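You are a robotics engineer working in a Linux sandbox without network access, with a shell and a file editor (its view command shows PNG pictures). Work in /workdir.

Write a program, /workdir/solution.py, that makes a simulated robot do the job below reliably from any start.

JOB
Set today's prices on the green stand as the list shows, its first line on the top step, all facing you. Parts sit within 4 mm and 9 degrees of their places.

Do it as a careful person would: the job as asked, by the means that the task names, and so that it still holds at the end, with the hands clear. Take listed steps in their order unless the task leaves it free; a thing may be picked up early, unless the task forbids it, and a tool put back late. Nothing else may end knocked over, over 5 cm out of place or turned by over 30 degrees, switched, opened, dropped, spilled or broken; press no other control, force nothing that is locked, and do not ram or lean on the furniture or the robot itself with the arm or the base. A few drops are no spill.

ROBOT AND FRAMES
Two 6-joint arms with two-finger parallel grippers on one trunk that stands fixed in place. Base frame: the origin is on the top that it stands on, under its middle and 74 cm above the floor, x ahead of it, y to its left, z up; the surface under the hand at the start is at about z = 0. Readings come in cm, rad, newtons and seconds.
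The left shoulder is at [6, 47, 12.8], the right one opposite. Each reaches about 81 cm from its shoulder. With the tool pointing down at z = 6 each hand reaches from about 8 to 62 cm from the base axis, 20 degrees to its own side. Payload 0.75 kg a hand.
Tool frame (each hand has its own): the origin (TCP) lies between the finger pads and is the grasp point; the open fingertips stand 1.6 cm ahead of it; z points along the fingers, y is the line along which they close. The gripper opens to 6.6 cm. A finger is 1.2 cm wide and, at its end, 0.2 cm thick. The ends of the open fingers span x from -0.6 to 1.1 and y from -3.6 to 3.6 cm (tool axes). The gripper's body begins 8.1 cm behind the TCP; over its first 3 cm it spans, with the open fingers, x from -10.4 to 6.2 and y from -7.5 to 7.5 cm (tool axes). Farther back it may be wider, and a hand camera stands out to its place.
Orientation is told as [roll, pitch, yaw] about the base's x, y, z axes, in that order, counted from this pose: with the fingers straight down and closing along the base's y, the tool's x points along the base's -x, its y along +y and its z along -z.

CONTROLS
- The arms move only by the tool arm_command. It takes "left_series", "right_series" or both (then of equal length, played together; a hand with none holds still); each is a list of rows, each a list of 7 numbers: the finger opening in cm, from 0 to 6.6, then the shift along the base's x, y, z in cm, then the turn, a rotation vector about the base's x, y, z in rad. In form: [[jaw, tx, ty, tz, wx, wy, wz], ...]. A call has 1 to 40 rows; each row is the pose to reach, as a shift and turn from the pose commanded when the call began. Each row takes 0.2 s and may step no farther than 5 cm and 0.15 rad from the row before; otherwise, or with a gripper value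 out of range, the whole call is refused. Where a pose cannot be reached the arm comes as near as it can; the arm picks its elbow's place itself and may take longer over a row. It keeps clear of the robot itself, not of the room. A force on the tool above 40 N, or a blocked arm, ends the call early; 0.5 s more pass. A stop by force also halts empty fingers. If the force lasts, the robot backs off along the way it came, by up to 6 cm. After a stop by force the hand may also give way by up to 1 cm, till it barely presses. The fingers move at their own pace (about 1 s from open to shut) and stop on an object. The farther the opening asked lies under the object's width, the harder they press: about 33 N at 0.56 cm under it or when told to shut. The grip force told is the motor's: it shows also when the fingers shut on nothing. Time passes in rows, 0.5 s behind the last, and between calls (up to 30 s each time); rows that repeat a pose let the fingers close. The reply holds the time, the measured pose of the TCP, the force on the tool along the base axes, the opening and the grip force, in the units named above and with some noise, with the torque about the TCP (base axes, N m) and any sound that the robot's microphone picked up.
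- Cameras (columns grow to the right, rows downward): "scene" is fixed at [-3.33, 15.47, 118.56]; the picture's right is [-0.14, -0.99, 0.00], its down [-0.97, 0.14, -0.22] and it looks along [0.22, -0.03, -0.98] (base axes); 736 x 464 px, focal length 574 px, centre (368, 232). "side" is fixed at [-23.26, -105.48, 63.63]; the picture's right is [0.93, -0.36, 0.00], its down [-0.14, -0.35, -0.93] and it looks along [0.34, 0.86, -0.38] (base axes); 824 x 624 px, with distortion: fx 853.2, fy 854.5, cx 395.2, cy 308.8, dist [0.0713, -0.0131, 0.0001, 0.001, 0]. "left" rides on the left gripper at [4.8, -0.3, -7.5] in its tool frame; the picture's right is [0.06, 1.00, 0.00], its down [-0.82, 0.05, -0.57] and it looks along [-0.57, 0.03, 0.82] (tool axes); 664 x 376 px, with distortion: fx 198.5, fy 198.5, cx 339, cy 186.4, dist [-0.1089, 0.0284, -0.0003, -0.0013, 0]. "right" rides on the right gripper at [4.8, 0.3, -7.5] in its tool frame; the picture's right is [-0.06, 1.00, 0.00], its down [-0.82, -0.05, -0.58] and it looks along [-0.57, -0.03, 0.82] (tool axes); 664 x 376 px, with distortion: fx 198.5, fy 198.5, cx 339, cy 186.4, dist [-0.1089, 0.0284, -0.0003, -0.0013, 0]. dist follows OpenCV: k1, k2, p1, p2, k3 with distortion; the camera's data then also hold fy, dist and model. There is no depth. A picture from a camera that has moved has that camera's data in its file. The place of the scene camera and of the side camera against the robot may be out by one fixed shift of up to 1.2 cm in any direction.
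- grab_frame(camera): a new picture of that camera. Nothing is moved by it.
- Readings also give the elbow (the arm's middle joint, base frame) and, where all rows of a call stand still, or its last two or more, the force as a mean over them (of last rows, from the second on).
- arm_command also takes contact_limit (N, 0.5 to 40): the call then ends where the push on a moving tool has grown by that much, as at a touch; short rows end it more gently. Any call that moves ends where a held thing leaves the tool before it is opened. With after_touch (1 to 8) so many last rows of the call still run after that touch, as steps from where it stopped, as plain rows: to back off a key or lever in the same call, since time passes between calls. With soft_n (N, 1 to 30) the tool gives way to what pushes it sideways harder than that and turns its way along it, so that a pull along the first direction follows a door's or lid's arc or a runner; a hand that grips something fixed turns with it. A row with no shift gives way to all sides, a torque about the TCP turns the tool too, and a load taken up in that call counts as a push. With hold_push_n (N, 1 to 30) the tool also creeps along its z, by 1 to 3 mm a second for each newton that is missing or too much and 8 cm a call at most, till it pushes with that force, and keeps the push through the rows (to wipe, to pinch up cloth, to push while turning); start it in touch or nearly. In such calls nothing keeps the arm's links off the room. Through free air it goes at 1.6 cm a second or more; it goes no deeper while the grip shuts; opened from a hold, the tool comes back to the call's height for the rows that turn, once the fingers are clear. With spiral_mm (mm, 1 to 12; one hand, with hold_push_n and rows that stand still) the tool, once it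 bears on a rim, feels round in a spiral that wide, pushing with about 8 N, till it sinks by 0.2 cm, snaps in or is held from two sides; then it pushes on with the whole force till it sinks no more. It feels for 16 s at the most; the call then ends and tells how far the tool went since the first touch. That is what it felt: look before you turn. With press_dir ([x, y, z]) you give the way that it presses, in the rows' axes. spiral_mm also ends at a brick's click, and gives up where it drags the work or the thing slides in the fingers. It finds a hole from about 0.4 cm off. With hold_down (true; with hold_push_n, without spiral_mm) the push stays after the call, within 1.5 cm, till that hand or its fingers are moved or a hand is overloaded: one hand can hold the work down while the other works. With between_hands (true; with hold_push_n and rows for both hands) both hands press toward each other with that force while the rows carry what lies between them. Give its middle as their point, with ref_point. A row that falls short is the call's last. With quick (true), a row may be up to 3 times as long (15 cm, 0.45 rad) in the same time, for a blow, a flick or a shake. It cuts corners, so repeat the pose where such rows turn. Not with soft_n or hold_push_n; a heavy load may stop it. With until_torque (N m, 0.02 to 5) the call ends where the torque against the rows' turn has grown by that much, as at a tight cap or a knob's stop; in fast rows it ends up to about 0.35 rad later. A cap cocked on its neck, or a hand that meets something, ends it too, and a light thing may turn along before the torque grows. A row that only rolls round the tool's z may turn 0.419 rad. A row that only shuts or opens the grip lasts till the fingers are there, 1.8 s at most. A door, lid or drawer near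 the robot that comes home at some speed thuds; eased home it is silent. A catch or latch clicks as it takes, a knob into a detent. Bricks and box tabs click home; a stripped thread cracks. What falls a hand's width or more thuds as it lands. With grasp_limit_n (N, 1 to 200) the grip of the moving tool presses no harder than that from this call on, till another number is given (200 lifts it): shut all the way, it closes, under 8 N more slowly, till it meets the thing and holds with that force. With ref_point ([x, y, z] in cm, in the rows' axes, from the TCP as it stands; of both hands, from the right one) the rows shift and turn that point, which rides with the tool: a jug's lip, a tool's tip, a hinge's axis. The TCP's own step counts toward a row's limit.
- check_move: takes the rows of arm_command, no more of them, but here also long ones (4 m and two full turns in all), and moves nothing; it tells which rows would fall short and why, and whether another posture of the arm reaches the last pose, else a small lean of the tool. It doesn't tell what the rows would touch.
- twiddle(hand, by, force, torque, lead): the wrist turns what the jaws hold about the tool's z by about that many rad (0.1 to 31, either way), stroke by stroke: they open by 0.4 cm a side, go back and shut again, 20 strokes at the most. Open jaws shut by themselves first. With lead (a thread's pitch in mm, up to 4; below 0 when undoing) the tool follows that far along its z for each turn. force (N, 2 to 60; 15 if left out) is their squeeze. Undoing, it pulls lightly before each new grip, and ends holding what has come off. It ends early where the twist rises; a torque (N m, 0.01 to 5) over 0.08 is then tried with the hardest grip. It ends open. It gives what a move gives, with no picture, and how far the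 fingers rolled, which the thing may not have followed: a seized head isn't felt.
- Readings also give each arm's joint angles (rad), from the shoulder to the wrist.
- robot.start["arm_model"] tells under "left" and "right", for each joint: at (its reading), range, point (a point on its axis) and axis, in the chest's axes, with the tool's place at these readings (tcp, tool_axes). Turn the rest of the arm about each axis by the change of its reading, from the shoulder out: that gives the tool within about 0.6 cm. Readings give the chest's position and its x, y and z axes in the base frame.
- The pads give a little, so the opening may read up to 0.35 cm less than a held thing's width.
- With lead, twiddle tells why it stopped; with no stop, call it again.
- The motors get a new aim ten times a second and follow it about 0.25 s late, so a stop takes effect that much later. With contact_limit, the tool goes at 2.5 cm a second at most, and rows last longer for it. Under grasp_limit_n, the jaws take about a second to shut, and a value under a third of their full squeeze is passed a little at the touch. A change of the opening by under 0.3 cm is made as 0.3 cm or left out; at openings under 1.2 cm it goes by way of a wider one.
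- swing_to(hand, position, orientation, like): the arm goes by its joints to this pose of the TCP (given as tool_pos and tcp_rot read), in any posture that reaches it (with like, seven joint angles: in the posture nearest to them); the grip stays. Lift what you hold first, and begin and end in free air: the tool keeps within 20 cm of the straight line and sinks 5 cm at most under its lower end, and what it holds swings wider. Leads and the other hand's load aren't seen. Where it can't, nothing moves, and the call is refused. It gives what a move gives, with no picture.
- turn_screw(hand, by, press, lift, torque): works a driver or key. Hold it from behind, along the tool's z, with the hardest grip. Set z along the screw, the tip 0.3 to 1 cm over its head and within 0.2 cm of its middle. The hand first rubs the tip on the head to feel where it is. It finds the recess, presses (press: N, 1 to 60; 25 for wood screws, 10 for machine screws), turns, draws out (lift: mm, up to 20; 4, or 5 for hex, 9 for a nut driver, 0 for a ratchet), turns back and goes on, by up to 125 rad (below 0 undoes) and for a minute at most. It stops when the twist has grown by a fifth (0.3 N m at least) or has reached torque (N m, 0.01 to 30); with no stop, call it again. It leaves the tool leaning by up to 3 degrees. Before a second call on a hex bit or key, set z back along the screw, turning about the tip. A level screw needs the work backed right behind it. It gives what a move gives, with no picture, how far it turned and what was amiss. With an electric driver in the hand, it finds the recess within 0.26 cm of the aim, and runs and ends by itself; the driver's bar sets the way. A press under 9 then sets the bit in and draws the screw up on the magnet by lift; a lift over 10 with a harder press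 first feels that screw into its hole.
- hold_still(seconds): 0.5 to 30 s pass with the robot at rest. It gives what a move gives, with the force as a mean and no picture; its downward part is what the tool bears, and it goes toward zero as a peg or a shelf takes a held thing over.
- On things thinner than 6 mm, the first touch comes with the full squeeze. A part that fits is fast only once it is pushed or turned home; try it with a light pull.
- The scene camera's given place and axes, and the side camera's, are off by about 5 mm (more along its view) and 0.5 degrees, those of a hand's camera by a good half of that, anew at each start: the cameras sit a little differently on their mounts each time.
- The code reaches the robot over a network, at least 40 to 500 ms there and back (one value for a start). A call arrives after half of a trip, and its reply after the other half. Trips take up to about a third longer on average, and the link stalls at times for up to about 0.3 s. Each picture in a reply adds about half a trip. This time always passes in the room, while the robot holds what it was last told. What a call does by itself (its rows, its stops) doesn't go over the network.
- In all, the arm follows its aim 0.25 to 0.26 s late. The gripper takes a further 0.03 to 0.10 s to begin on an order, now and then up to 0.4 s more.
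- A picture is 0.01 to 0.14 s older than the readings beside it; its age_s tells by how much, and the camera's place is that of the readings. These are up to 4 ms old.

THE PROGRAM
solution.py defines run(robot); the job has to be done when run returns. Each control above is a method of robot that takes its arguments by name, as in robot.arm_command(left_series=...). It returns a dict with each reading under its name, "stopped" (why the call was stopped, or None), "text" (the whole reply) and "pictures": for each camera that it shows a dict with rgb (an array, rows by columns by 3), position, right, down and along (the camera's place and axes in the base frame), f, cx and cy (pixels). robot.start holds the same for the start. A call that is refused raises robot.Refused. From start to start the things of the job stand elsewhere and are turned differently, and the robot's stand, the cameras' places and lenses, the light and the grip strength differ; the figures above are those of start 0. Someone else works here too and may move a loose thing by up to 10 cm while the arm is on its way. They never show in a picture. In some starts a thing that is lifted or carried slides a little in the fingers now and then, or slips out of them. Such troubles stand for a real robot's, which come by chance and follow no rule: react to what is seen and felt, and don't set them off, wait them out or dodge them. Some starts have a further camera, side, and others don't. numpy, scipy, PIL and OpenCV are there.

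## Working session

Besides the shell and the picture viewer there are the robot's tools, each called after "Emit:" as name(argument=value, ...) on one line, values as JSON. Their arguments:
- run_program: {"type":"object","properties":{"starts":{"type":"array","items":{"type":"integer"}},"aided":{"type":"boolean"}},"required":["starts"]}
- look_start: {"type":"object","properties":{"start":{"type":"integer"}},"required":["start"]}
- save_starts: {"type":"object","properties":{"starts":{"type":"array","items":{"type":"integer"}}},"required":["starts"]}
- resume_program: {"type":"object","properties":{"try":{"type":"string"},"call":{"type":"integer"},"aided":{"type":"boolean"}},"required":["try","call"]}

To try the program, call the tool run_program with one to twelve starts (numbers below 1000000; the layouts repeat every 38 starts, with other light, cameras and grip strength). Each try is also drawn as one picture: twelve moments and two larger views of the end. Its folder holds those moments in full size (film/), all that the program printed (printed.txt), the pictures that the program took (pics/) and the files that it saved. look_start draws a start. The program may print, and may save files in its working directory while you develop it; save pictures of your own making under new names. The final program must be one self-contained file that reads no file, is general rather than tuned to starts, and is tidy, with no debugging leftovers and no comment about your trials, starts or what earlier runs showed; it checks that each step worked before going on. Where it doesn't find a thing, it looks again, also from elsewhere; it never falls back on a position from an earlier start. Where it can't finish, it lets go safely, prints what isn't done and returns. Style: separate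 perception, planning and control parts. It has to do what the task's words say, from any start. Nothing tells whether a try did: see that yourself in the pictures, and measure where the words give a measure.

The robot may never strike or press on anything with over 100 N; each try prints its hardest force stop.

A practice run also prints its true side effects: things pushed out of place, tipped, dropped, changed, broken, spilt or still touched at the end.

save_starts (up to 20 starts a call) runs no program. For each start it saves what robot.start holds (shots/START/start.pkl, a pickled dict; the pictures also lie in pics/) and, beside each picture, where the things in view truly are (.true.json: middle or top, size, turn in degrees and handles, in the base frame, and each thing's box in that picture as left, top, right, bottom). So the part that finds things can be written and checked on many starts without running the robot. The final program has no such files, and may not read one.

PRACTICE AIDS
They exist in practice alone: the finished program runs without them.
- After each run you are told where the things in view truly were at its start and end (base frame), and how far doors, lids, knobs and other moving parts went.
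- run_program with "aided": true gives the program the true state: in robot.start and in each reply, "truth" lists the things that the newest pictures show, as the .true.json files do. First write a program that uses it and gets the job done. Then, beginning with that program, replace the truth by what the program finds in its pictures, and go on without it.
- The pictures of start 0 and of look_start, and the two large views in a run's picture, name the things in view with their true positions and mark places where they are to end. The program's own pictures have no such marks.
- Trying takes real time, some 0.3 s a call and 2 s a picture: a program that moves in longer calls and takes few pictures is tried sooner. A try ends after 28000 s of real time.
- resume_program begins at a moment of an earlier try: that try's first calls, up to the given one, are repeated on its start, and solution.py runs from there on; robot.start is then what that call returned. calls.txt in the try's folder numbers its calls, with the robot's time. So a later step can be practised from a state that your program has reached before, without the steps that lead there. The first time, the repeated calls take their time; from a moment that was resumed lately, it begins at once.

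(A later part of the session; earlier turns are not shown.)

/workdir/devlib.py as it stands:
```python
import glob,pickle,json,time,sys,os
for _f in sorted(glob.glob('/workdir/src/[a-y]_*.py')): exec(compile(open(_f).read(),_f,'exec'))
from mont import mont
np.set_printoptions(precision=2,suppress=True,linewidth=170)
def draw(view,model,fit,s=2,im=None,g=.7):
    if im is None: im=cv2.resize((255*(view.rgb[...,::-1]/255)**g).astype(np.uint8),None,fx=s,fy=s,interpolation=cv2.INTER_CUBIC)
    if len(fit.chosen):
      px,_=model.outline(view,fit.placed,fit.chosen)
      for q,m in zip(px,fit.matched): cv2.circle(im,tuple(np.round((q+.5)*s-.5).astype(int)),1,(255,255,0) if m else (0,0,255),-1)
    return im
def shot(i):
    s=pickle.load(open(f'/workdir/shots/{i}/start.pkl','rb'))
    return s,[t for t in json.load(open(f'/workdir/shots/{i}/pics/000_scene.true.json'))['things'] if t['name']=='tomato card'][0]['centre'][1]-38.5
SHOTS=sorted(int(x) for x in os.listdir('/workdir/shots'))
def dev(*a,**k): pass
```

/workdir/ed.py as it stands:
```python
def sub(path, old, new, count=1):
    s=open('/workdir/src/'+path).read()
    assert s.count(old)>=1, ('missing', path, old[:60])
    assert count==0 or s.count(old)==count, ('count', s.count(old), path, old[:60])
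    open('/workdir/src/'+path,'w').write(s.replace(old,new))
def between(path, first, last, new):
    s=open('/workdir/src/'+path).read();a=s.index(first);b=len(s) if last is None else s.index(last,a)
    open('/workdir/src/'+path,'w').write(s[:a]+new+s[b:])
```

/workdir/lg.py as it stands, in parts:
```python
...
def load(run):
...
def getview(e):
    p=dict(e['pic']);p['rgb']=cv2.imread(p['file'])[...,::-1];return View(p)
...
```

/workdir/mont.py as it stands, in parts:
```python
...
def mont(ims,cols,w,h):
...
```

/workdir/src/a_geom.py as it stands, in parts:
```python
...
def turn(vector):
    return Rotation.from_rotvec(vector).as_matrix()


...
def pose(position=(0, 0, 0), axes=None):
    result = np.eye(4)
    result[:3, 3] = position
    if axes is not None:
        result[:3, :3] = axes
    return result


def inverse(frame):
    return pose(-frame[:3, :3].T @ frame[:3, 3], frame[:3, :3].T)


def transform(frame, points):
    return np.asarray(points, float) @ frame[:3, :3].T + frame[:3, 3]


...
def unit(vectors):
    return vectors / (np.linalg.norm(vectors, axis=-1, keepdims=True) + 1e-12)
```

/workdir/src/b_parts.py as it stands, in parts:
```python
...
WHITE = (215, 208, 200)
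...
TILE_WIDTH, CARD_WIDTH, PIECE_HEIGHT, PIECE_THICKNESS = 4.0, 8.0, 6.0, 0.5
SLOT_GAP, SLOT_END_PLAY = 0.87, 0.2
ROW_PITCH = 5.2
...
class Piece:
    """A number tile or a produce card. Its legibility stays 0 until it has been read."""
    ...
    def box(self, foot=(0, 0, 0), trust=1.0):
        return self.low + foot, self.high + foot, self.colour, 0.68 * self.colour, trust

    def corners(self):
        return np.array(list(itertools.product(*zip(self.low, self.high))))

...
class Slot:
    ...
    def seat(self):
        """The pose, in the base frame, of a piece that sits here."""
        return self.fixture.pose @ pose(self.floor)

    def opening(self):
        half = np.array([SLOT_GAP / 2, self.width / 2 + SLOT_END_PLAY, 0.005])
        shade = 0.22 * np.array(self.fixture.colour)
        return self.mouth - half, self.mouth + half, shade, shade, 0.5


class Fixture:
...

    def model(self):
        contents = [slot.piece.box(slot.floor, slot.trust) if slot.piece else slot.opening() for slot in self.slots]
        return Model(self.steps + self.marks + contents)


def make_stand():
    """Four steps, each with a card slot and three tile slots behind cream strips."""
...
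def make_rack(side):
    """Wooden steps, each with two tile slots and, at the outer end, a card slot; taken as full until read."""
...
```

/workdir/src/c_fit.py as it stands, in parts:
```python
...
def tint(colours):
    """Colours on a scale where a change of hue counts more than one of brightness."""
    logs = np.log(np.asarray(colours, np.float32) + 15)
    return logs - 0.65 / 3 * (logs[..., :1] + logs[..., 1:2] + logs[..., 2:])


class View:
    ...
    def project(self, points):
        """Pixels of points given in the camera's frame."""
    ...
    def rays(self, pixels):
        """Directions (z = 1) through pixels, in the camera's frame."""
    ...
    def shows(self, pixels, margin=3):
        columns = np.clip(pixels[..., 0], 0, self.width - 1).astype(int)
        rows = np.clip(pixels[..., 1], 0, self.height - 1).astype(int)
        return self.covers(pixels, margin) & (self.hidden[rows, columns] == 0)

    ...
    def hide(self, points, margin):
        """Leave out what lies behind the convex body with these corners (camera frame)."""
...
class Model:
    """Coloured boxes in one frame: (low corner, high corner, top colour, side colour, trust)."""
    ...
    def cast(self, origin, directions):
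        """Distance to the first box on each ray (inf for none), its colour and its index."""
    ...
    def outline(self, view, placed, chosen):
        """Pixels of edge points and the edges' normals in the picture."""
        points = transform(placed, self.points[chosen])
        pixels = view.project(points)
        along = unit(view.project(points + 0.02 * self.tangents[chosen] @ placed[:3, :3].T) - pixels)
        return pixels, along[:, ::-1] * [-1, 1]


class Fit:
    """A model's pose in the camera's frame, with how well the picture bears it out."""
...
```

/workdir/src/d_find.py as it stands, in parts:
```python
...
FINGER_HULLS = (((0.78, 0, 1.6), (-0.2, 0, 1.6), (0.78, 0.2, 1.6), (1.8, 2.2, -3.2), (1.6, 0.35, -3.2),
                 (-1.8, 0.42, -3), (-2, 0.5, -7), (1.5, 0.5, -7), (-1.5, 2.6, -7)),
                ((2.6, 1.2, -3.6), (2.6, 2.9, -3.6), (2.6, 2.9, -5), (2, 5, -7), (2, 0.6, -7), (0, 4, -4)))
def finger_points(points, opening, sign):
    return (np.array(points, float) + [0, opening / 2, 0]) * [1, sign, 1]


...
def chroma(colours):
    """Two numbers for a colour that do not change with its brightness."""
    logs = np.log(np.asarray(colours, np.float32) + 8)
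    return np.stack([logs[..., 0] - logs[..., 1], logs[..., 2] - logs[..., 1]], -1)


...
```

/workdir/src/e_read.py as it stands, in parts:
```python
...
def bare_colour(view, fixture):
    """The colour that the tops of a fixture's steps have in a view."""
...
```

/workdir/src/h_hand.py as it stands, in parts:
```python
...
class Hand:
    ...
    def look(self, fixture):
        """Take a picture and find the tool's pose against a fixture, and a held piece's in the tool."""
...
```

View /workdir/v/a.png

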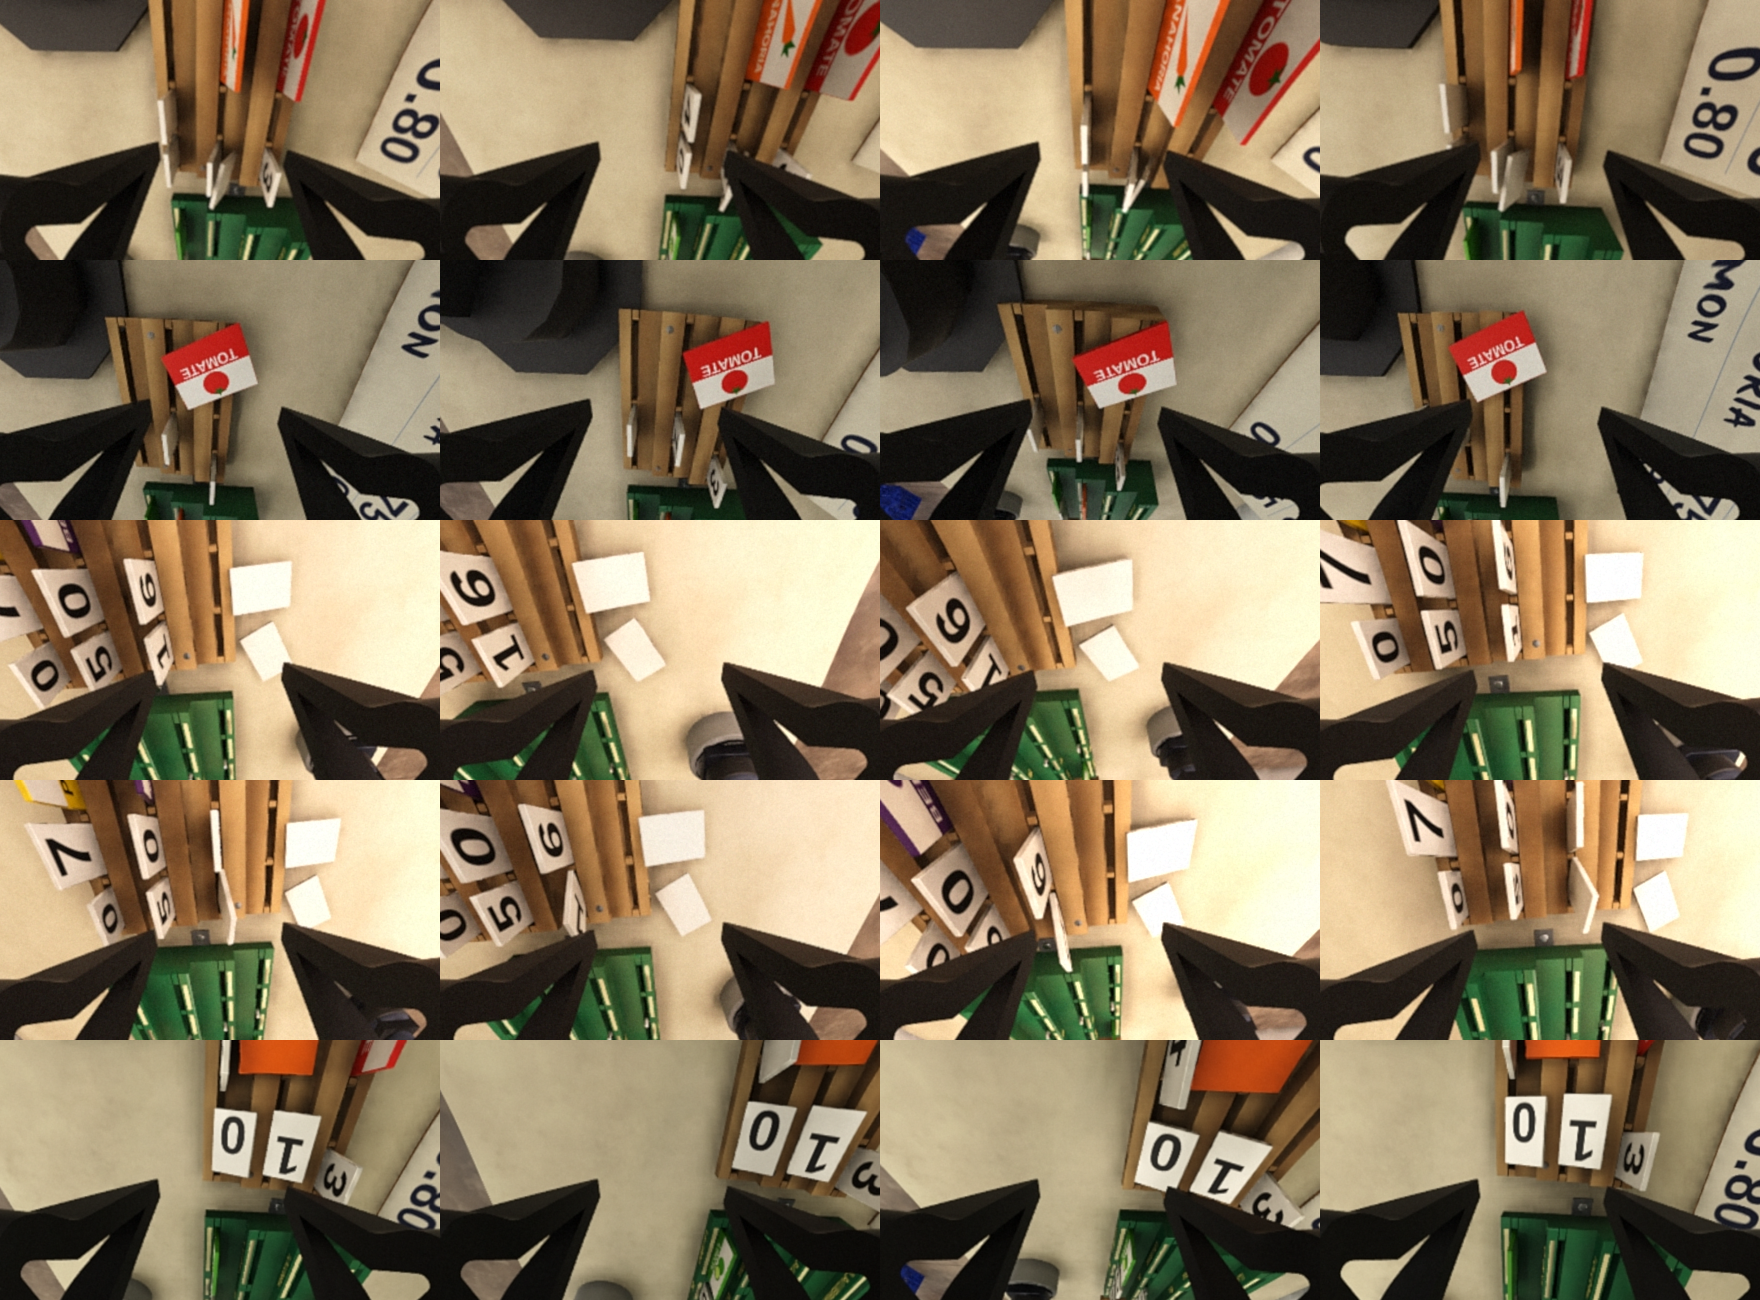

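```bash
cd /workdir && cat > src/d_stray.py <<'E'


# =============================================================================
# Perception: a piece that has fallen, searched for in several views at once
# =============================================================================

MIDDLE = np.array([0, 0, PIECE_HEIGHT / 2])


class Evidence:
    """What one view holds for a fallen piece: edges that nothing known explains, and its colour."""

    def __init__(self, view, fixtures, piece):
        self.view, self.eye = view, view.pose[:3, 3]
        smooth = cv2.GaussianBlur(view.rgb, (0, 0), 0.9)
        across, down = (cv2.Sobel(tint(smooth), -1, *order) for order in ((1, 0), (0, 1)))
        edges = cv2.Canny(np.int16(1000 * across), np.int16(1000 * down), 55, 110, L2gradient=True)
        pixels = np.stack(np.meshgrid(np.arange(0, view.width, 2), np.arange(0, view.height, 2)), -1) + 0.5
        rays, self.depth = unit(view.rays(pixels.reshape(-1, 2))), np.inf
        for fixture in fixtures:
            placed, model = inverse(view.pose) @ fixture.pose, fixture.model(0.08)
            for pixel in model.outline(view, placed, model.edges(view, placed)[0])[0]:
                cv2.circle(edges, np.int32(np.round(pixel)).tolist(), 1, 80, -1)
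            self.depth = np.minimum(self.depth, model.cast(inverse(placed)[:3, 3], rays @ placed[:3, :3])[0])
        self.depth = self.depth.reshape(pixels.shape[:2])
        doubled = np.angle(np.sum((across + 1j * down) ** 2, 2))
        self.edges = np.float32(np.dstack([np.cos(doubled), np.sin(doubled)]) * edges[..., None] / 255)
        self.likeness = piece_likeness(view, smooth, fixtures, piece)
        self.blurred = None

    def blur(self, width):
        self.blurred = 2.5 * width * cv2.GaussianBlur(self.edges, (0, 0), width) @ np.complex64([1, 1j])

    def lookup(self, points, image, unseen):
        """An image's values at points of the base frame, and the points' pixels as complex numbers."""
        local = np.float32(points - self.eye) @ np.float32(self.view.pose[:3, :3])
        pixels = self.view.project(local) + 0.5
        shown = self.view.shows(pixels)
        columns, rows = np.moveaxis(pixels.astype(int) * shown[..., None], -1, 0)
        shown &= np.linalg.norm(local, axis=-1) < self.depth[rows // 2, columns // 2] + 0.5
        return np.where(shown, image[rows, columns], unseen), pixels @ [1, 1j]

    def score(self, size, centres, axes, count):
        """How well boxes of this size fit, from count points on each side of their outlines."""
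        outward = np.array([[0, 1, 0], [0, 0, 1], [0, -1, 0], [0, 0, -1]])
        along = np.cross(outward, [1, 0, 0])[:, None] * (np.arange(1 - count, count, 2) / count)[:, None]
        rim = (outward[:, None] + along) * size / 2
        eye = np.einsum("ni,nij->nj", self.eye - centres, axes)
        face = -np.sign(eye[:, :1] * (eye @ outward.T - np.abs(outward) @ size / 2)) * size[0] / 2
        arms = np.einsum("nij,skj->nski", axes, rim)
        edges, pixels = self.lookup(centres[:, None, None] + arms + face[..., None, None] * axes[:, None, None, :, 0],
                                    self.blurred, np.nan)
        tangents = np.gradient(pixels, axis=2) + 1e-6
        match = np.nan_to_num(np.clip(-np.real(edges * np.conj(tangents) / tangents), -0.2, 0.8), nan=UNSEEN)
        inner, _ = self.lookup(centres[:, None] + 0.7 * arms[:, :, 0], self.likeness, 0.5)
        return match.mean((1, 2)) + COLOUR * inner.mean(1)


UNSEEN, COLOUR = 0.25, 0.3


def piece_likeness(view, smooth, fixtures, piece):
    """For each pixel, from 0 to 1, how much more it looks like the piece than like a fixture."""
    colours = chroma(smooth)
    bare = [fixture.colour if (seen := bare_colour(view, fixture)) is None else seen for fixture in fixtures]
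    own, other = (np.min([np.linalg.norm(colours - chroma(colour), axis=2) for colour in group], 0)
                  for group in ((piece.colour, WHITE), bare))
    return np.clip(3 * other / (own + other) - 0.7, 0, 1)


def ground(fixtures, points):
    """The height of the table, the step or the empty slot's floor under each point."""
    heights = np.zeros(points.shape[:-1])
    for fixture in fixtures:
        x, y, _ = np.moveaxis(transform(inverse(fixture.pose), points), -1, 0)
        floors = [(*slot.opening()[:2], slot.floor[2]) for slot in fixture.slots if slot.piece is None]
        for low, high, height in [(low, high, high[2]) for low, high, *_ in fixture.steps] + floors:
            heights[(x > low[0]) & (x < high[0]) & (y > low[1]) & (y < high[1])] = height
    return heights


def hover(fixtures, size, centres, axes):
    """How far boxes would have to sink till they touch the ground."""
    grid = np.array([(0, y, z) for y in np.linspace(-1, 1, 7) for z in np.linspace(-1, 1, 7) if 1 in (abs(y), abs(z))])
    points = centres[:, None] + np.einsum("nij,kj->nki", axes, grid * size / 2)
    return np.min(points[..., 2] - ground(fixtures, points), 1) - np.abs(axes[:, 2, 0]) * size[0] / 2


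def resting_guesses(fixtures, size, spot, dice):
    """Poses in which a piece may have come to rest near a spot: in an empty slot, on an edge or lying."""
    slots = [slot for fixture in fixtures for slot in fixture.slots if slot.piece is None]
    seats = sorted((slot.seat() for slot in slots), key=lambda seat: np.linalg.norm(seat[:2, 3] - spot[:2]))
    kinds = [(seat, 1500, [0.3, 0.5], [0.3, 0.15, 0.05]) for seat in seats[:3]]
    kinds += [(pose(spot, turn(start)), count, [4, 4], [0.1, sway, 3])
              for start, count, sway in (([0, 0, 0], 8000, 0.15), ([1.57, 0, 0], 8000, 0.15), ([0, 1.57, 0], 25000, 0.25))]
    for start, count, shift, sway in kinds:
        angles = dice.normal(0, sway, (count, 3))
        axes = turn(angles * [1, 1, 0]) @ turn(angles * [0, 0, 1]) @ start[:3, :3]
        centres = start[:3, 3] + dice.normal(0, [*shift, 0], (count, 3))
        centres[:, 2] -= hover(fixtures, size, centres, axes)
        yield centres, axes


def find_fallen(views, fixtures, piece, spot):
    """The pose of a piece that fell near a spot, up to half turns about its own axes, and how well it fits."""
    size, dice = piece.high - piece.low, np.random.default_rng(0)
    evidence = [Evidence(view, fixtures, piece) for view in views]

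    def score(centres, axes, count):
        fit = np.mean([each.score(size, centres, axes, count) for each in evidence], 0)
        return fit - 0.1 * np.maximum(np.abs(hover(fixtures, size, centres, axes) + 0.4) - 0.9, 0)

    for each in evidence:
        each.blur(4.0)
    kept = []
    for centres, axes in resting_guesses(fixtures, size, spot, dice):
        best = np.argsort(-score(centres, axes, 3))[:10 + len(centres) // 500]
        kept.append((centres[best], axes[best]))
    centres, axes = map(np.concatenate, zip(*kept))
    for width, keep in ((3.5, 60), (2.2, 20), (1.4, 6), (0.9, 1)):
        for each in evidence:
            each.blur(width)
        for stride in np.geomspace(0.09, 0.025, 8) * width:
            steps = dice.normal(0, stride, (len(centres), 2400 // len(centres), 6))
            steps[:, 0] = 0
            tried_centres = (centres[:, None] + steps[..., :3]).reshape(-1, 3)
            tried_axes = turn(steps[..., 3:].reshape(-1, 3) / 3) @ np.repeat(axes, steps.shape[1], 0)
            scores = score(tried_centres, tried_axes, 6).reshape(steps.shape[:2])
            best = scores.argmax(1) + steps.shape[1] * np.arange(len(scores))
            centres, axes = tried_centres[best], tried_axes[best]
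        best = np.argsort(-scores.max(1))[:keep]
        centres, axes = centres[best], axes[best]
    return pose(centres[0], axes[0]) @ pose(-MIDDLE), scores.max()
E
python - <<'E'
from ed import *
sub('b_parts.py','def model(self):','def model(self, spacing=0.4):')
sub('b_parts.py','return Model(self.steps + self.marks + contents)','return Model(self.steps + self.marks + contents, spacing)')
E
cat > t33.py <<'E'
from lg import *
import devlib
D=pickle.load(open('v/drops.pkl','rb'));ims=[]
def setup(m):
    FX=[]
    for (name,P,cont),f in zip(m['fixtures'],(make_stand(),make_rack('left'),make_rack('right'))):
        f.pose=P;FX.append(f)
        for s,c in zip(f.slots,cont):
            s.piece=c and Piece(c[0],c[1]);s.trust=c[2] if c else 1
    V=[]
    for i,pic,cam,mount,*_ in m['views']:
        v=getview(dict(pic=pic));v.pose=cam;[v.hide(transform(inverse(mount),finger_points(h,6.6,sg)),2) for sg in(-1,1) for h in FINGER_HULLS];V.append(v)
    rack=FX[1+(m['side']=='right')];true=pose([21,33.5,0] if m['side']=='left' else [23.6,-23.5,0])
    return FX,V,true@inverse(rack.pose)
if __name__=='__main__':
  for n,m in enumerate(D):
    if sys.argv[1] in '01' and n%2!=int(sys.argv[1]): continue
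    if sys.argv[1] not in '01' and m['key'][9:] not in sys.argv[1:]: continue
    FX,V,W=setup(m);t0=time.time();P,sc=find_fallen(V,FX,m['piece'],m['seat'][:3,3]);t=m['t'];Q=W@P;c=transform(Q,MIDDLE)
    o=min(m['truth'],key=lambda t:np.linalg.norm(t['centre']-c));tilt=np.degrees(np.arccos(abs(Q[2,2])))
    e=c-t['centre'];et=tilt-min(t['tilt'],180-t['tilt']);ok=np.abs(e).max()<.25 and abs(et)<4
    print(m['key'][9:],'%.2f'%sc,*(['ok'] if ok else [e.round(2),'tilt %.0f/%d'%(tilt,t['tilt']),'other %.1f t%d'%(np.linalg.norm(o['centre']-c),o['tilt']) if o is not t else '','%.0fs'%(time.time()-t0)]),end=' | ' if ok else '\n',flush=True)
    for v in V:
        im=draw(v,None,Fit(None),2,g=1);px=(v.project(transform(inverse(v.pose)@P,m['piece'].corners()))+.5)*2
        for p in px: cv2.circle(im,(int(p[0]),int(p[1])),2,(255,0,255),-1)
        x,y=np.clip(px.mean(0).astype(int),150,[1170,600]);ims.append(im[y-150:y+150,x-150:x+150])
  if sys.argv[1] not in '01': cv2.imwrite('v/a.png',mont(ims,4,300,300))
E
export OMP_NUM_THREADS=1 OPENBLAS_NUM_THREADS=1; python t33.py 0 > o1.txt 2>&1 & python t33.py 1 > o2.txt 2>&1; wait; cat o1.txt o2.txt
```

```text
Traceback (most recent call last):
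  File "/workdir/t33.py", line 19, in <module>
    FX,V,W=setup(m);t0=time.time();P,sc=find_fallen(V,FX,m['piece'],m['seat'][:3,3]);t=m['t'];Q=W@P;c=transform(Q,MIDDLE)
                                        ~~~~~~~~~~~^^^^^^^^^^^^^^^^^^^^^^^^^^^^^^^^^
  File "/workdir/src/d_stray.py", line 106, in find_fallen
    size, dice = piece.high - piece.low, np.random.default_rng(0)
                 ^^^^^^^^^^
AttributeError: 'dict' object has no attribute 'high'
Traceback (most recent call last):
  File "/workdir/t33.py", line 19, in <module>
    FX,V,W=setup(m);t0=time.time();P,sc=find_fallen(V,FX,m['piece'],m['seat'][:3,3]);t=m['t'];Q=W@P;c=transform(Q,MIDDLE)
                                        ~~~~~~~~~~~^^^^^^^^^^^^^^^^^^^^^^^^^^^^^^^^^
  File "/workdir/src/d_stray.py", line 106, in find_fallen
    size, dice = piece.high - piece.low, np.random.default_rng(0)
                 ^^^^^^^^^^
AttributeError: 'dict' object has no attribute 'high'
```

```bash
cd /workdir && sed -i "s/^def setup(m):/def setup(m):\n    if isinstance(m['piece'],dict): p=m['piece'];m['piece']=Piece(p['width'],p['colour'],p['digit'],p['legibility'])/" t33.py; cat > both.sh <<'E'
export OMP_NUM_THREADS=1 OPENBLAS_NUM_THREADS=1; python $1 0 > o1.txt 2>&1 & python $1 1 > o2.txt 2>&1; wait; cat o1.txt o2.txt
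E
sh both.sh t33.py
```

```text
28:356 0.75 [5.44 0.18 2.12] tilt 1/10  4s
28:430 0.73 ok | 28:505 0.80 ok | 28:579 0.87 [ 0.05 -0.08  0.77] tilt 9/10  4s
28:653 0.80 [-0.02 -0.03  0.8 ] tilt 4/3  4s
30:889 0.74 [5.15 0.36 2.27] tilt 7/10 other 1.2 t0 3s
30:964 1.05 ok | 32:200 0.81 [ 0.08 -0.    0.89] tilt 3/0  3s
32:274 0.72 [-0.29 -0.09  0.96] tilt 5/10  4s
32:353 0.78 [-0.03 -0.07  0.71] tilt 9/10  3s
32:428 0.79 [-0.11 -0.19  0.73] tilt 9/10  3s
32:502 0.72 [-0.25  0.16  0.91] tilt 12/10  4s
32:576 1.02 [ 1.02 -6.74  0.83] tilt 73/90 other 0.2 t104 3s
32:660 0.93 ok | 33:359 0.89 ok | 33:444 0.82 [-0.04  0.03  0.93] tilt 2/2  4s
33:518 0.91 [-0.3  -0.07  0.23] tilt 75/75 other 0.3 t76 3s
33:597 0.85 [10.72  3.76  2.  ] tilt 78/105 other 0.3 t76 4s
34:658 0.94 [-0.05  0.06  0.35] tilt 88/90  4s
34:732 0.89 [-0.02  0.08  0.27] tilt 75/106  3s
34:807 1.03 ok | 34:881 0.73 [-0.22 -0.04  0.92] tilt 11/10  3s
35:623 0.79 ok | 35:697 0.78 ok | 35:772 0.72 ok | 35:851 0.81 [ 0.01 -0.06  0.81] tilt 2/1  3s
35:925 0.98 ok | 28:393 0.74 [-0.23 -0.02  0.78] tilt 7/10  4s
28:467 0.84 [0.04 0.04 0.71] tilt 11/10  4s
28:542 0.81 [ 0.02 -0.08  0.83] tilt 9/10  4s
28:616 0.76 [9.75 0.01 3.33] tilt 19/10 other 1.1 t10 4s
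30:852 1.05 ok | 30:926 0.86 [0.02 0.16 0.73] tilt 10/10  3s
30:1011 0.97 [-6.71  1.13 -2.68] tilt 89/10 other 0.1 t90 3s
32:237 0.80 ok | 32:311 0.81 [ 0.   -0.03  0.79] tilt 4/3  4s
32:391 0.79 [-0.06 -0.02  0.35] tilt 0/0  4s
32:465 0.81 ok | 32:539 1.03 ok | 32:618 0.88 [-10.33   1.9   -5.09] tilt 86/30 other 0.5 t90 4s
33:322 0.98 ok | 33:406 0.82 [-4.68 -0.51 -1.59] tilt 87/106 other 0.2 t90 4s
33:481 0.76 [-0.24 -0.    0.96] tilt 15/10  4s
33:555 0.90 ok | 34:621 0.93 ok | 34:695 0.68 [-0.02 -0.15  0.86] tilt 8/10  3s
34:769 0.93 [-0.05 -0.03  0.3 ] tilt 89/90  3s
34:844 0.79 [-0.17 -0.05  0.76] tilt 10/10  3s
34:918 0.99 [-5.97 -6.03 -2.81] tilt 90/0 other 0.0 t90 3s
35:660 0.69 [-0.16 -0.04  0.76] tilt 12/10  3s
35:734 0.72 [ 0.35 -0.06  1.43] tilt 3/10  4s
35:814 0.78 [ 0.32 10.98  2.71] tilt 5/0 other 1.7 t0 4s
35:888 0.88 [0.08 0.1  0.7 ] tilt 10/10  3s
```

```bash
cd /workdir && python - <<'E'
from ed import *
sub('d_stray.py','''        match = np.nan_to_num(np.clip(-np.real(edges * np.conj(tangents) / tangents), -0.2, 0.8), nan=UNSEEN)
        inner, _ = self.lookup(centres[:, None] + 0.7 * arms[:, :, 0], self.likeness, 0.5)
        return match.mean((1, 2)) + COLOUR * inner.mean(1)
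''','''        match = np.clip(-np.real(edges * np.conj(tangents) / tangents), -0.2, 0.8)
        inner, _ = self.lookup(centres[:, None] + 0.7 * arms[:, :, 0], self.likeness, 0.8)
        return np.nan_to_num(match).mean((1, 2)), np.isfinite(match).mean((1, 2)), inner.mean(1)
''')
sub('d_stray.py','''        fit = np.mean([each.score(size, centres, axes, count) for each in evidence], 0)
        return fit - 0.1 * np.maximum(np.abs(hover(fixtures, size, centres, axes) + 0.4) - 0.9, 0)
''','''        matched, shown, coloured = np.mean([each.score(size, centres, axes, count) for each in evidence], 0)
        unsupported = np.maximum(np.abs(hover(fixtures, size, centres, axes) + 0.1) - 0.35, 0)
        return matched / (shown + 0.05) + COLOUR * coloured - 0.1 * unsupported - taken(fixtures, centres)
''')
sub('d_stray.py','''def resting_guesses''','''def taken(fixtures, centres):
    """Whether a known piece stands at each of these points."""
    return np.any([np.all(np.abs(transform(inverse(slot.seat()), centres) - MIDDLE) < [1, slot.width / 2, 3], 1)
                   for fixture in fixtures for slot in fixture.slots if slot.piece], 0)


def resting_guesses''')
sub('d_stray.py','columns // 2] + 0.5','columns // 2] + 0.3')
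s=open('t33.py').read()
s=s.replace("    FX,V,W=setup(m);t0","""    FX,V,W=setup(m);O=[transform(inverse(W),t['centre']) for t in m['truth'] if t['tilt']>15 and np.linalg.norm(np.subtract(t['centre'],m['t']['centre']))>1]
    devlib.taken=lambda f,c:taken(f,c)|np.any([np.linalg.norm(c-o,axis=1)<2.5 for o in O+[np.full(3,99)]],0)
    t0""")
open('t33.py','w').write(s)
E
sh both.sh t33.py 2>&1 | grep -v -e Warn -e match
```

```text
28:356 0.80 [-0.12  0.07  0.26] tilt 8/10  4s
28:430 0.79 [ 5.83 13.92 -1.48] tilt 89/90 other 3.0 t0 4s
28:505 0.90 ok | 28:579 0.96 ok | 28:653 0.92 ok | 30:889 0.84 [6.77 9.71 1.34] tilt 82/10 other 3.8 t90 4s
30:964 1.02 ok | 32:200 0.93 ok | 32:274 0.85 [-0.17 -0.04  0.01] tilt 6/10  4s
32:353 0.89 ok | 32:428 0.92 ok | 32:502 0.85 ok | 32:576 1.05 ok | 32:660 0.94 ok | 33:359 0.97 ok | 33:444 0.90 ok | 33:518 0.90 [-0.29 -0.06  0.2 ] tilt 75/75 other 0.3 t76 4s
33:597 0.75 [ 0.01 -3.    0.34] tilt 75/105  4s
34:658 1.00 [-0.06  0.06  0.4 ] tilt 89/90  4s
34:732 0.91 [-0.05  0.06  0.28] tilt 74/106  4s
34:807 1.01 ok | 34:881 0.89 ok | 35:623 0.85 ok | 35:697 0.90 ok | 35:772 0.94 [-0.07 -0.08 -0.1 ] tilt 85/90  3s
35:851 0.89 ok | 35:925 1.02 ok | 28:393 0.84 [-0.14  0.01  0.01] tilt 6/10  4s
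28:467 0.94 ok | 28:542 0.91 ok | 28:616 0.81 [9.69 0.01 3.38] tilt 19/10 other 1.2 t10 4s
30:852 1.01 ok | 30:926 0.93 ok | 30:1011 0.95 ok | 32:237 0.87 ok | 32:311 0.83 [ 0.04 -0.01  0.31] tilt 3/3  4s
32:391 0.86 [-0.05  0.03  0.28] tilt 1/0  4s
32:465 0.91 ok | 32:539 1.00 ok | 32:618 0.85 ok | 33:322 0.95 ok | 33:406 0.78 [0.2  8.26 1.21] tilt 86/106 other 3.2 t0 4s
33:481 0.88 ok | 33:555 0.99 ok | 34:621 0.92 ok | 34:695 0.80 ok | 34:769 0.97 [-0.05 -0.02  0.3 ] tilt 90/90  3s
34:844 0.93 ok | 34:918 0.89 ok | 35:660 0.82 ok | 35:734 0.83 [ 0.26 -0.1  -0.02] tilt 6/10  3s
35:814 0.85 ok | 35:888 0.97 ok | 
```

```bash
cd /workdir && python t33.py 28:430 30:889 28:616 34:658 2>/dev/null
```

```text
28:430 0.79 [ 5.83 13.92 -1.48] tilt 89/90 other 3.0 t0 4s
28:616 0.81 [9.69 0.01 3.38] tilt 19/10 other 1.2 t10 3s
30:889 0.84 [6.77 9.71 1.34] tilt 82/10 other 3.8 t90 3s
34:658 1.00 [-0.06  0.06  0.4 ] tilt 89/90  3s
```

View /workdir/v/a.png

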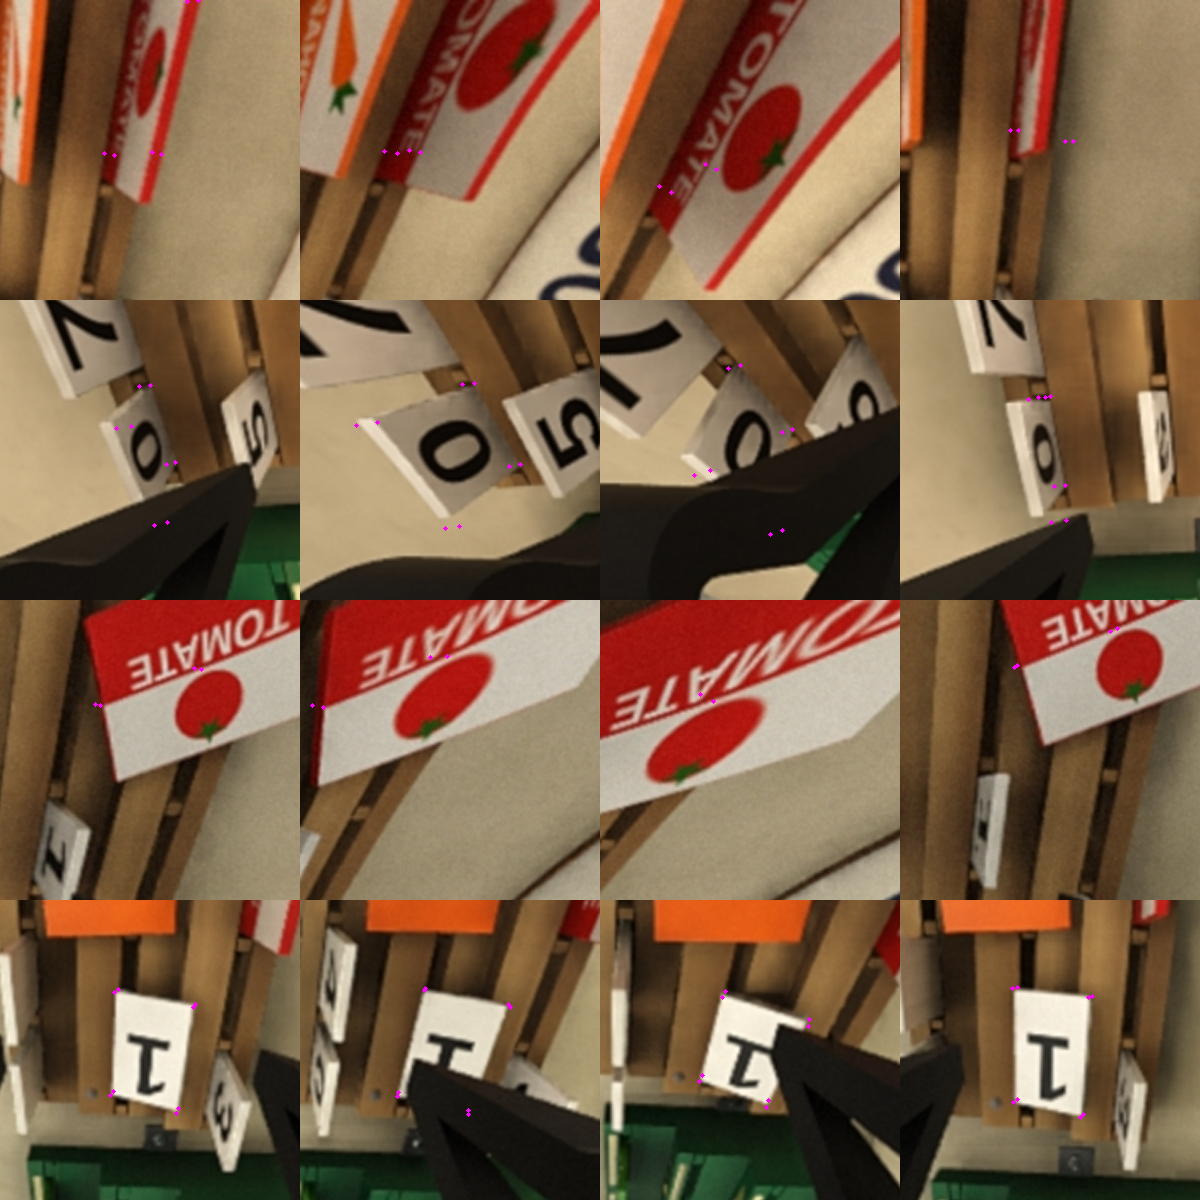

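```bash
cd /workdir && cat > src/d_stray.py <<'E'


# =============================================================================
# Perception: a piece that has fallen, searched for in several views at once
# =============================================================================

class Evidence:
    """What one view holds of a fallen piece: edges that nothing known explains, and its colour."""

    SIDES = np.array([[0, 1, 0], [0, 0, 1], [0, -1, 0], [0, 0, -1]])

    def __init__(self, view, fixtures, piece):
        self.view, self.eye = view, view.pose[:3, 3]
        smooth = cv2.GaussianBlur(view.rgb, (0, 0), 0.9)
        across, down = (cv2.Sobel(tint(smooth), -1, *order) for order in ((1, 0), (0, 1)))
        edges = cv2.Canny(np.int16(1000 * across), np.int16(1000 * down), 55, 110, L2gradient=True) / 255
        known = np.zeros(edges.shape, np.uint8)
        pixels = np.stack(np.meshgrid(np.arange(0, view.width, 2), np.arange(0, view.height, 2)), -1) + 0.5
        rays, depth = unit(view.rays(pixels.reshape(-1, 2))), np.inf
        for fixture in fixtures:
            placed, model = inverse(view.pose) @ fixture.pose, fixture.model(0.08)
            for pixel in model.outline(view, placed, model.edges(view, placed)[0])[0]:
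                cv2.circle(known, np.int32(pixel + 0.5).tolist(), 1, 1, -1)
            depth = np.minimum(depth, model.cast(inverse(placed)[:3, 3], rays @ placed[:3, :3])[0])
        self.depth = depth.reshape(pixels.shape[:2])
        doubled = np.angle(np.sum((across + 1j * down) ** 2, 2))
        self.edges = np.dstack([np.cos(doubled), np.sin(doubled)]) * (edges * (1 - KN * known))[..., None]
        self.blurred = None
        bare = [fixture.colour if (seen := bare_colour(view, fixture)) is None else seen for fixture in fixtures]
        own, other = (np.min([np.linalg.norm(chroma(smooth) - chroma(colour), axis=2) for colour in colours], 0)
                      for colours in ((piece.colour, WHITE), bare))
        self.likeness = np.clip(3 * other / (own + other) - 0.7, 0, 1)

    def blur(self, width):
        self.blurred = 2.5 * width * cv2.GaussianBlur(self.edges, (0, 0), width) @ [1, 1j]

    def sample(self, image, points):
        """An image's values at points of the base frame, whether they are in sight, and their pixels."""
        local = np.float32(points - self.eye) @ np.float32(self.view.pose[:3, :3])
        pixels = self.view.project(local) + 0.5
        shown = self.view.shows(pixels)
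        columns, rows = np.moveaxis(pixels.astype(int) * shown[..., None], -1, 0)
        shown &= np.linalg.norm(local, axis=-1) < self.depth[rows // 2, columns // 2] + 0.3
        return image[rows, columns], shown, pixels

    def weigh(self, size, centres, axes, count):
        """For boxes of this size: how much of their outline is matched, how much shows, and how alike they look."""
        along = np.cross(self.SIDES, [1, 0, 0])[:, None] * (np.arange(1 - count, count, 2) / count)[:, None]
        arms = np.einsum("nij,skj->nski", axes, (self.SIDES[:, None] + along) * size / 2)
        eye = np.einsum("ni,nij->nj", self.eye - centres, axes)
        side_shows = np.sign(eye @ self.SIDES.T - np.abs(self.SIDES) @ size / 2)
        faces = np.stack([side_shows ** 2, -side_shows]) * np.sign(eye[:, :1]) * size[0] / 2
        outline = centres[:, None, None] + arms + faces[..., None, None] * axes[:, None, None, :, 0]
        edges, shown, pixels = self.sample(self.blurred, outline)
        doubled = 2 * np.angle(np.gradient(pixels @ [1, 1j], axis=-1))
        matched = np.clip(-np.real(edges * np.exp(-1j * doubled)), -0.2, 0.8) * shown
        alike, inner_shown, _ = self.sample(self.likeness, centres[:, None] + 0.7 * arms[:, :, 0])
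        return matched.mean((0, 2, 3)), shown.mean((0, 2, 3)), np.where(inner_shown, alike, 0.8).mean(1)


KN = 0.6


def ground(fixtures, points):
    """The height of the table, the step, the empty slot's floor or the known piece under each point."""
    heights = np.zeros(points.shape[:-1])
    for fixture in fixtures:
        x, y, _ = np.moveaxis(transform(inverse(fixture.pose), points), -1, 0)
        blocks = [step[:2] for step in fixture.steps]
        for slot in fixture.slots:
            low, high = slot.opening()[:2]
            blocks.append(slot.piece.box(slot.floor)[:2] if slot.piece else (low, high - [0, 0, slot.depth]))
        for low, high in blocks:
            heights[(x > low[0]) & (x < high[0]) & (y > low[1]) & (y < high[1])] = high[2]
    return heights


def hover(fixtures, size, centres, axes):
    """How far boxes would have to sink till they touch the ground."""
    grid = np.array([(0, y, z) for y, z in itertools.product(range(-3, 4), repeat=2) if 3 in (abs(y), abs(z))])
    points = centres[:, None] + np.einsum("nij,kj->nki", axes, grid * size / 6)
    return np.min(points[..., 2] - ground(fixtures, points), 1) - np.abs(axes[:, 2, 0]) * size[0] / 2


def empty_slots(fixtures, spot):
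    """The empty slots, those nearest to a spot first."""
    return sorted((slot for fixture in fixtures for slot in fixture.slots if slot.piece is None),
                  key=lambda slot: np.linalg.norm(slot.seat()[:2, 3] - spot[:2]))


def resting_guesses(fixtures, size, spot, dice):
    """Poses in which a piece may have come to rest near a spot: in an empty slot, on an edge or lying."""
    kinds = [(slot.seat(), 2500, [0.3, 0.5, 0], [0.3, 0.15, 0.05]) for slot in empty_slots(fixtures, spot)[:3]]
    kinds += [(pose(spot, turn(tip)), count, [4, 4, 0], [0.1, 0.2, 3])
              for tip, count in (([0, 0, 0], 8000), ([np.pi / 2, 0, 0], 8000), ([0, np.pi / 2, 0], 20000))]
    for start, count, shift, sway in kinds:
        angles = dice.normal(0, sway, (count, 3))
        axes = turn(angles * [1, 1, 0]) @ turn(angles * [0, 0, 1]) @ start[:3, :3]
        centres = dice.normal(start[:3, 3], shift, (count, 3))
        centres[:, 2] -= hover(fixtures, size, centres, axes)
        yield centres, axes


def find_fallen(views, fixtures, piece, spot):
    """The pose of a piece that fell near a spot, taken as the least turned of those that look alike, and its score."""
    size, dice = piece.high - piece.low, np.random.default_rng(0)
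    evidence = [Evidence(view, fixtures, piece) for view in views]

    def score(centres, axes, count):
        matched, shown, alike = np.mean([each.weigh(size, centres, axes, count) for each in evidence], 0)
        unsupported = np.clip(np.abs(hover(fixtures, size, centres, axes) + 0.1) - 0.25, 0, 1.5)
        away = np.linalg.norm((centres - spot)[:, :2], axis=1)
        return matched / np.maximum(shown, 0.6) + 0.3 * alike - 0.1 * unsupported - 0.005 * away

    for each in evidence:
        each.blur(4.0)
    kept = []
    for centres, axes in resting_guesses(fixtures, size, spot, dice):
        best = np.argsort(-score(centres, axes, 3))[:10 + len(centres) // 500]
        kept.append((centres[best], axes[best]))
    centres, axes = map(np.concatenate, zip(*kept))
    for width, keep in ((3.5, 60), (2.2, 20), (1.4, 6), (0.9, 1)):
        for each in evidence:
            each.blur(width)
        for stride in np.geomspace(0.09, 0.025, 8) * width:
            steps = dice.normal(0, stride, (len(centres), 2400 // len(centres), 6))
            steps[:, 0] = 0
            centres = (centres[:, None] + steps[..., :3]).reshape(-1, 3)
            axes = turn(steps[..., 3:].reshape(-1, 3) / 3) @ np.repeat(axes, steps.shape[1], 0)
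            scores = score(centres, axes, 6).reshape(steps.shape[:2])
            best = scores.argmax(1) + steps.shape[1] * np.arange(len(scores))
            centres, axes = centres[best], axes[best]
        best = np.argsort(-scores.max(1))[:keep]
        centres, axes = centres[best], axes[best]
    alike = [axes[0] * flip for flip in ([1, 1, 1], [1, -1, -1], [-1, 1, -1], [-1, -1, 1])]
    return pose(centres[0], max(alike, key=np.trace)) @ pose(-MIDDLE), scores.max()
E
python - <<'E'
from ed import *
sub('b_parts.py','SLOT_GAP, SLOT_END_PLAY =','MIDDLE = np.array([0, 0, PIECE_HEIGHT / 2])\nSLOT_GAP, SLOT_END_PLAY =')
s=open('t33.py').read()
s=s.replace("devlib.taken=lambda f,c:taken(f,c)|np.any([np.linalg.norm(c-o,axis=1)<2.5 for o in O+[np.full(3,99)]],0)","Evidence.weigh=lambda s,z,c,a,n:np.array(W0(s,z,c,a,n))*~np.any([np.linalg.norm(c-o,axis=1)<2.5 for o in O+[np.full(3,99)]],0)").replace("def setup","W0=Evidence.weigh\ndef setup")
open('t33.py','w').write(s)
E
sh both.sh t33.py 2>&1 | grep -v -e Warn -e match
```

```text
28:356 0.69 ok | 28:430 0.62 [-0.1   0.38  1.02] tilt 90/90  5s
28:505 0.78 ok | 28:579 0.85 ok | 28:653 0.83 ok | 30:889 0.71 ok | 30:964 1.02 ok | 32:200 0.84 ok | 32:274 0.74 [ 0.3  -0.12 -0.14] tilt 6/10  5s
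32:353 0.83 ok | 32:428 0.79 ok | 32:502 0.80 ok | 32:576 1.04 ok | 32:660 0.92 ok | 33:359 0.89 ok | 33:444 0.72 [ 3.11  2.11 -4.83] tilt 84/2  5s
33:518 0.86 [-0.3  -0.07  0.18] tilt 74/75 other 0.3 t76 5s
33:597 0.66 [4.62 4.12 2.84] tilt 7/105 other 1.5 t0 5s
34:658 0.91 ok | 34:732 0.80 [-0.    0.06  0.08] tilt 79/106  5s
34:807 0.99 ok | 34:881 0.83 ok | 35:623 0.78 ok | 35:697 0.81 ok | 35:772 0.83 ok | 35:851 0.80 ok | 35:925 1.03 ok | 28:393 0.77 ok | 28:467 0.85 ok | 28:542 0.85 ok | 28:616 0.72 ok | 30:852 0.98 ok | 30:926 0.83 ok | 30:1011 0.85 ok | 32:237 0.81 ok | 32:311 0.76 [0.07 0.   0.77] tilt 3/3  5s
32:391 0.73 ok | 32:465 0.83 ok | 32:539 0.97 ok | 32:618 0.74 ok | 33:322 0.92 ok | 33:406 0.81 [-0.45  0.15 -0.23] tilt 85/106 other 0.2 t90 5s
33:481 0.83 ok | 33:555 0.94 ok | 34:621 0.89 ok | 34:695 0.76 ok | 34:769 0.85 ok | 34:844 0.86 ok | 34:918 0.79 ok | 35:660 0.76 ok | 35:734 0.82 [ 0.27 -0.1   0.01] tilt 6/10  5s
35:814 0.75 ok | 35:888 0.85 ok | 
```

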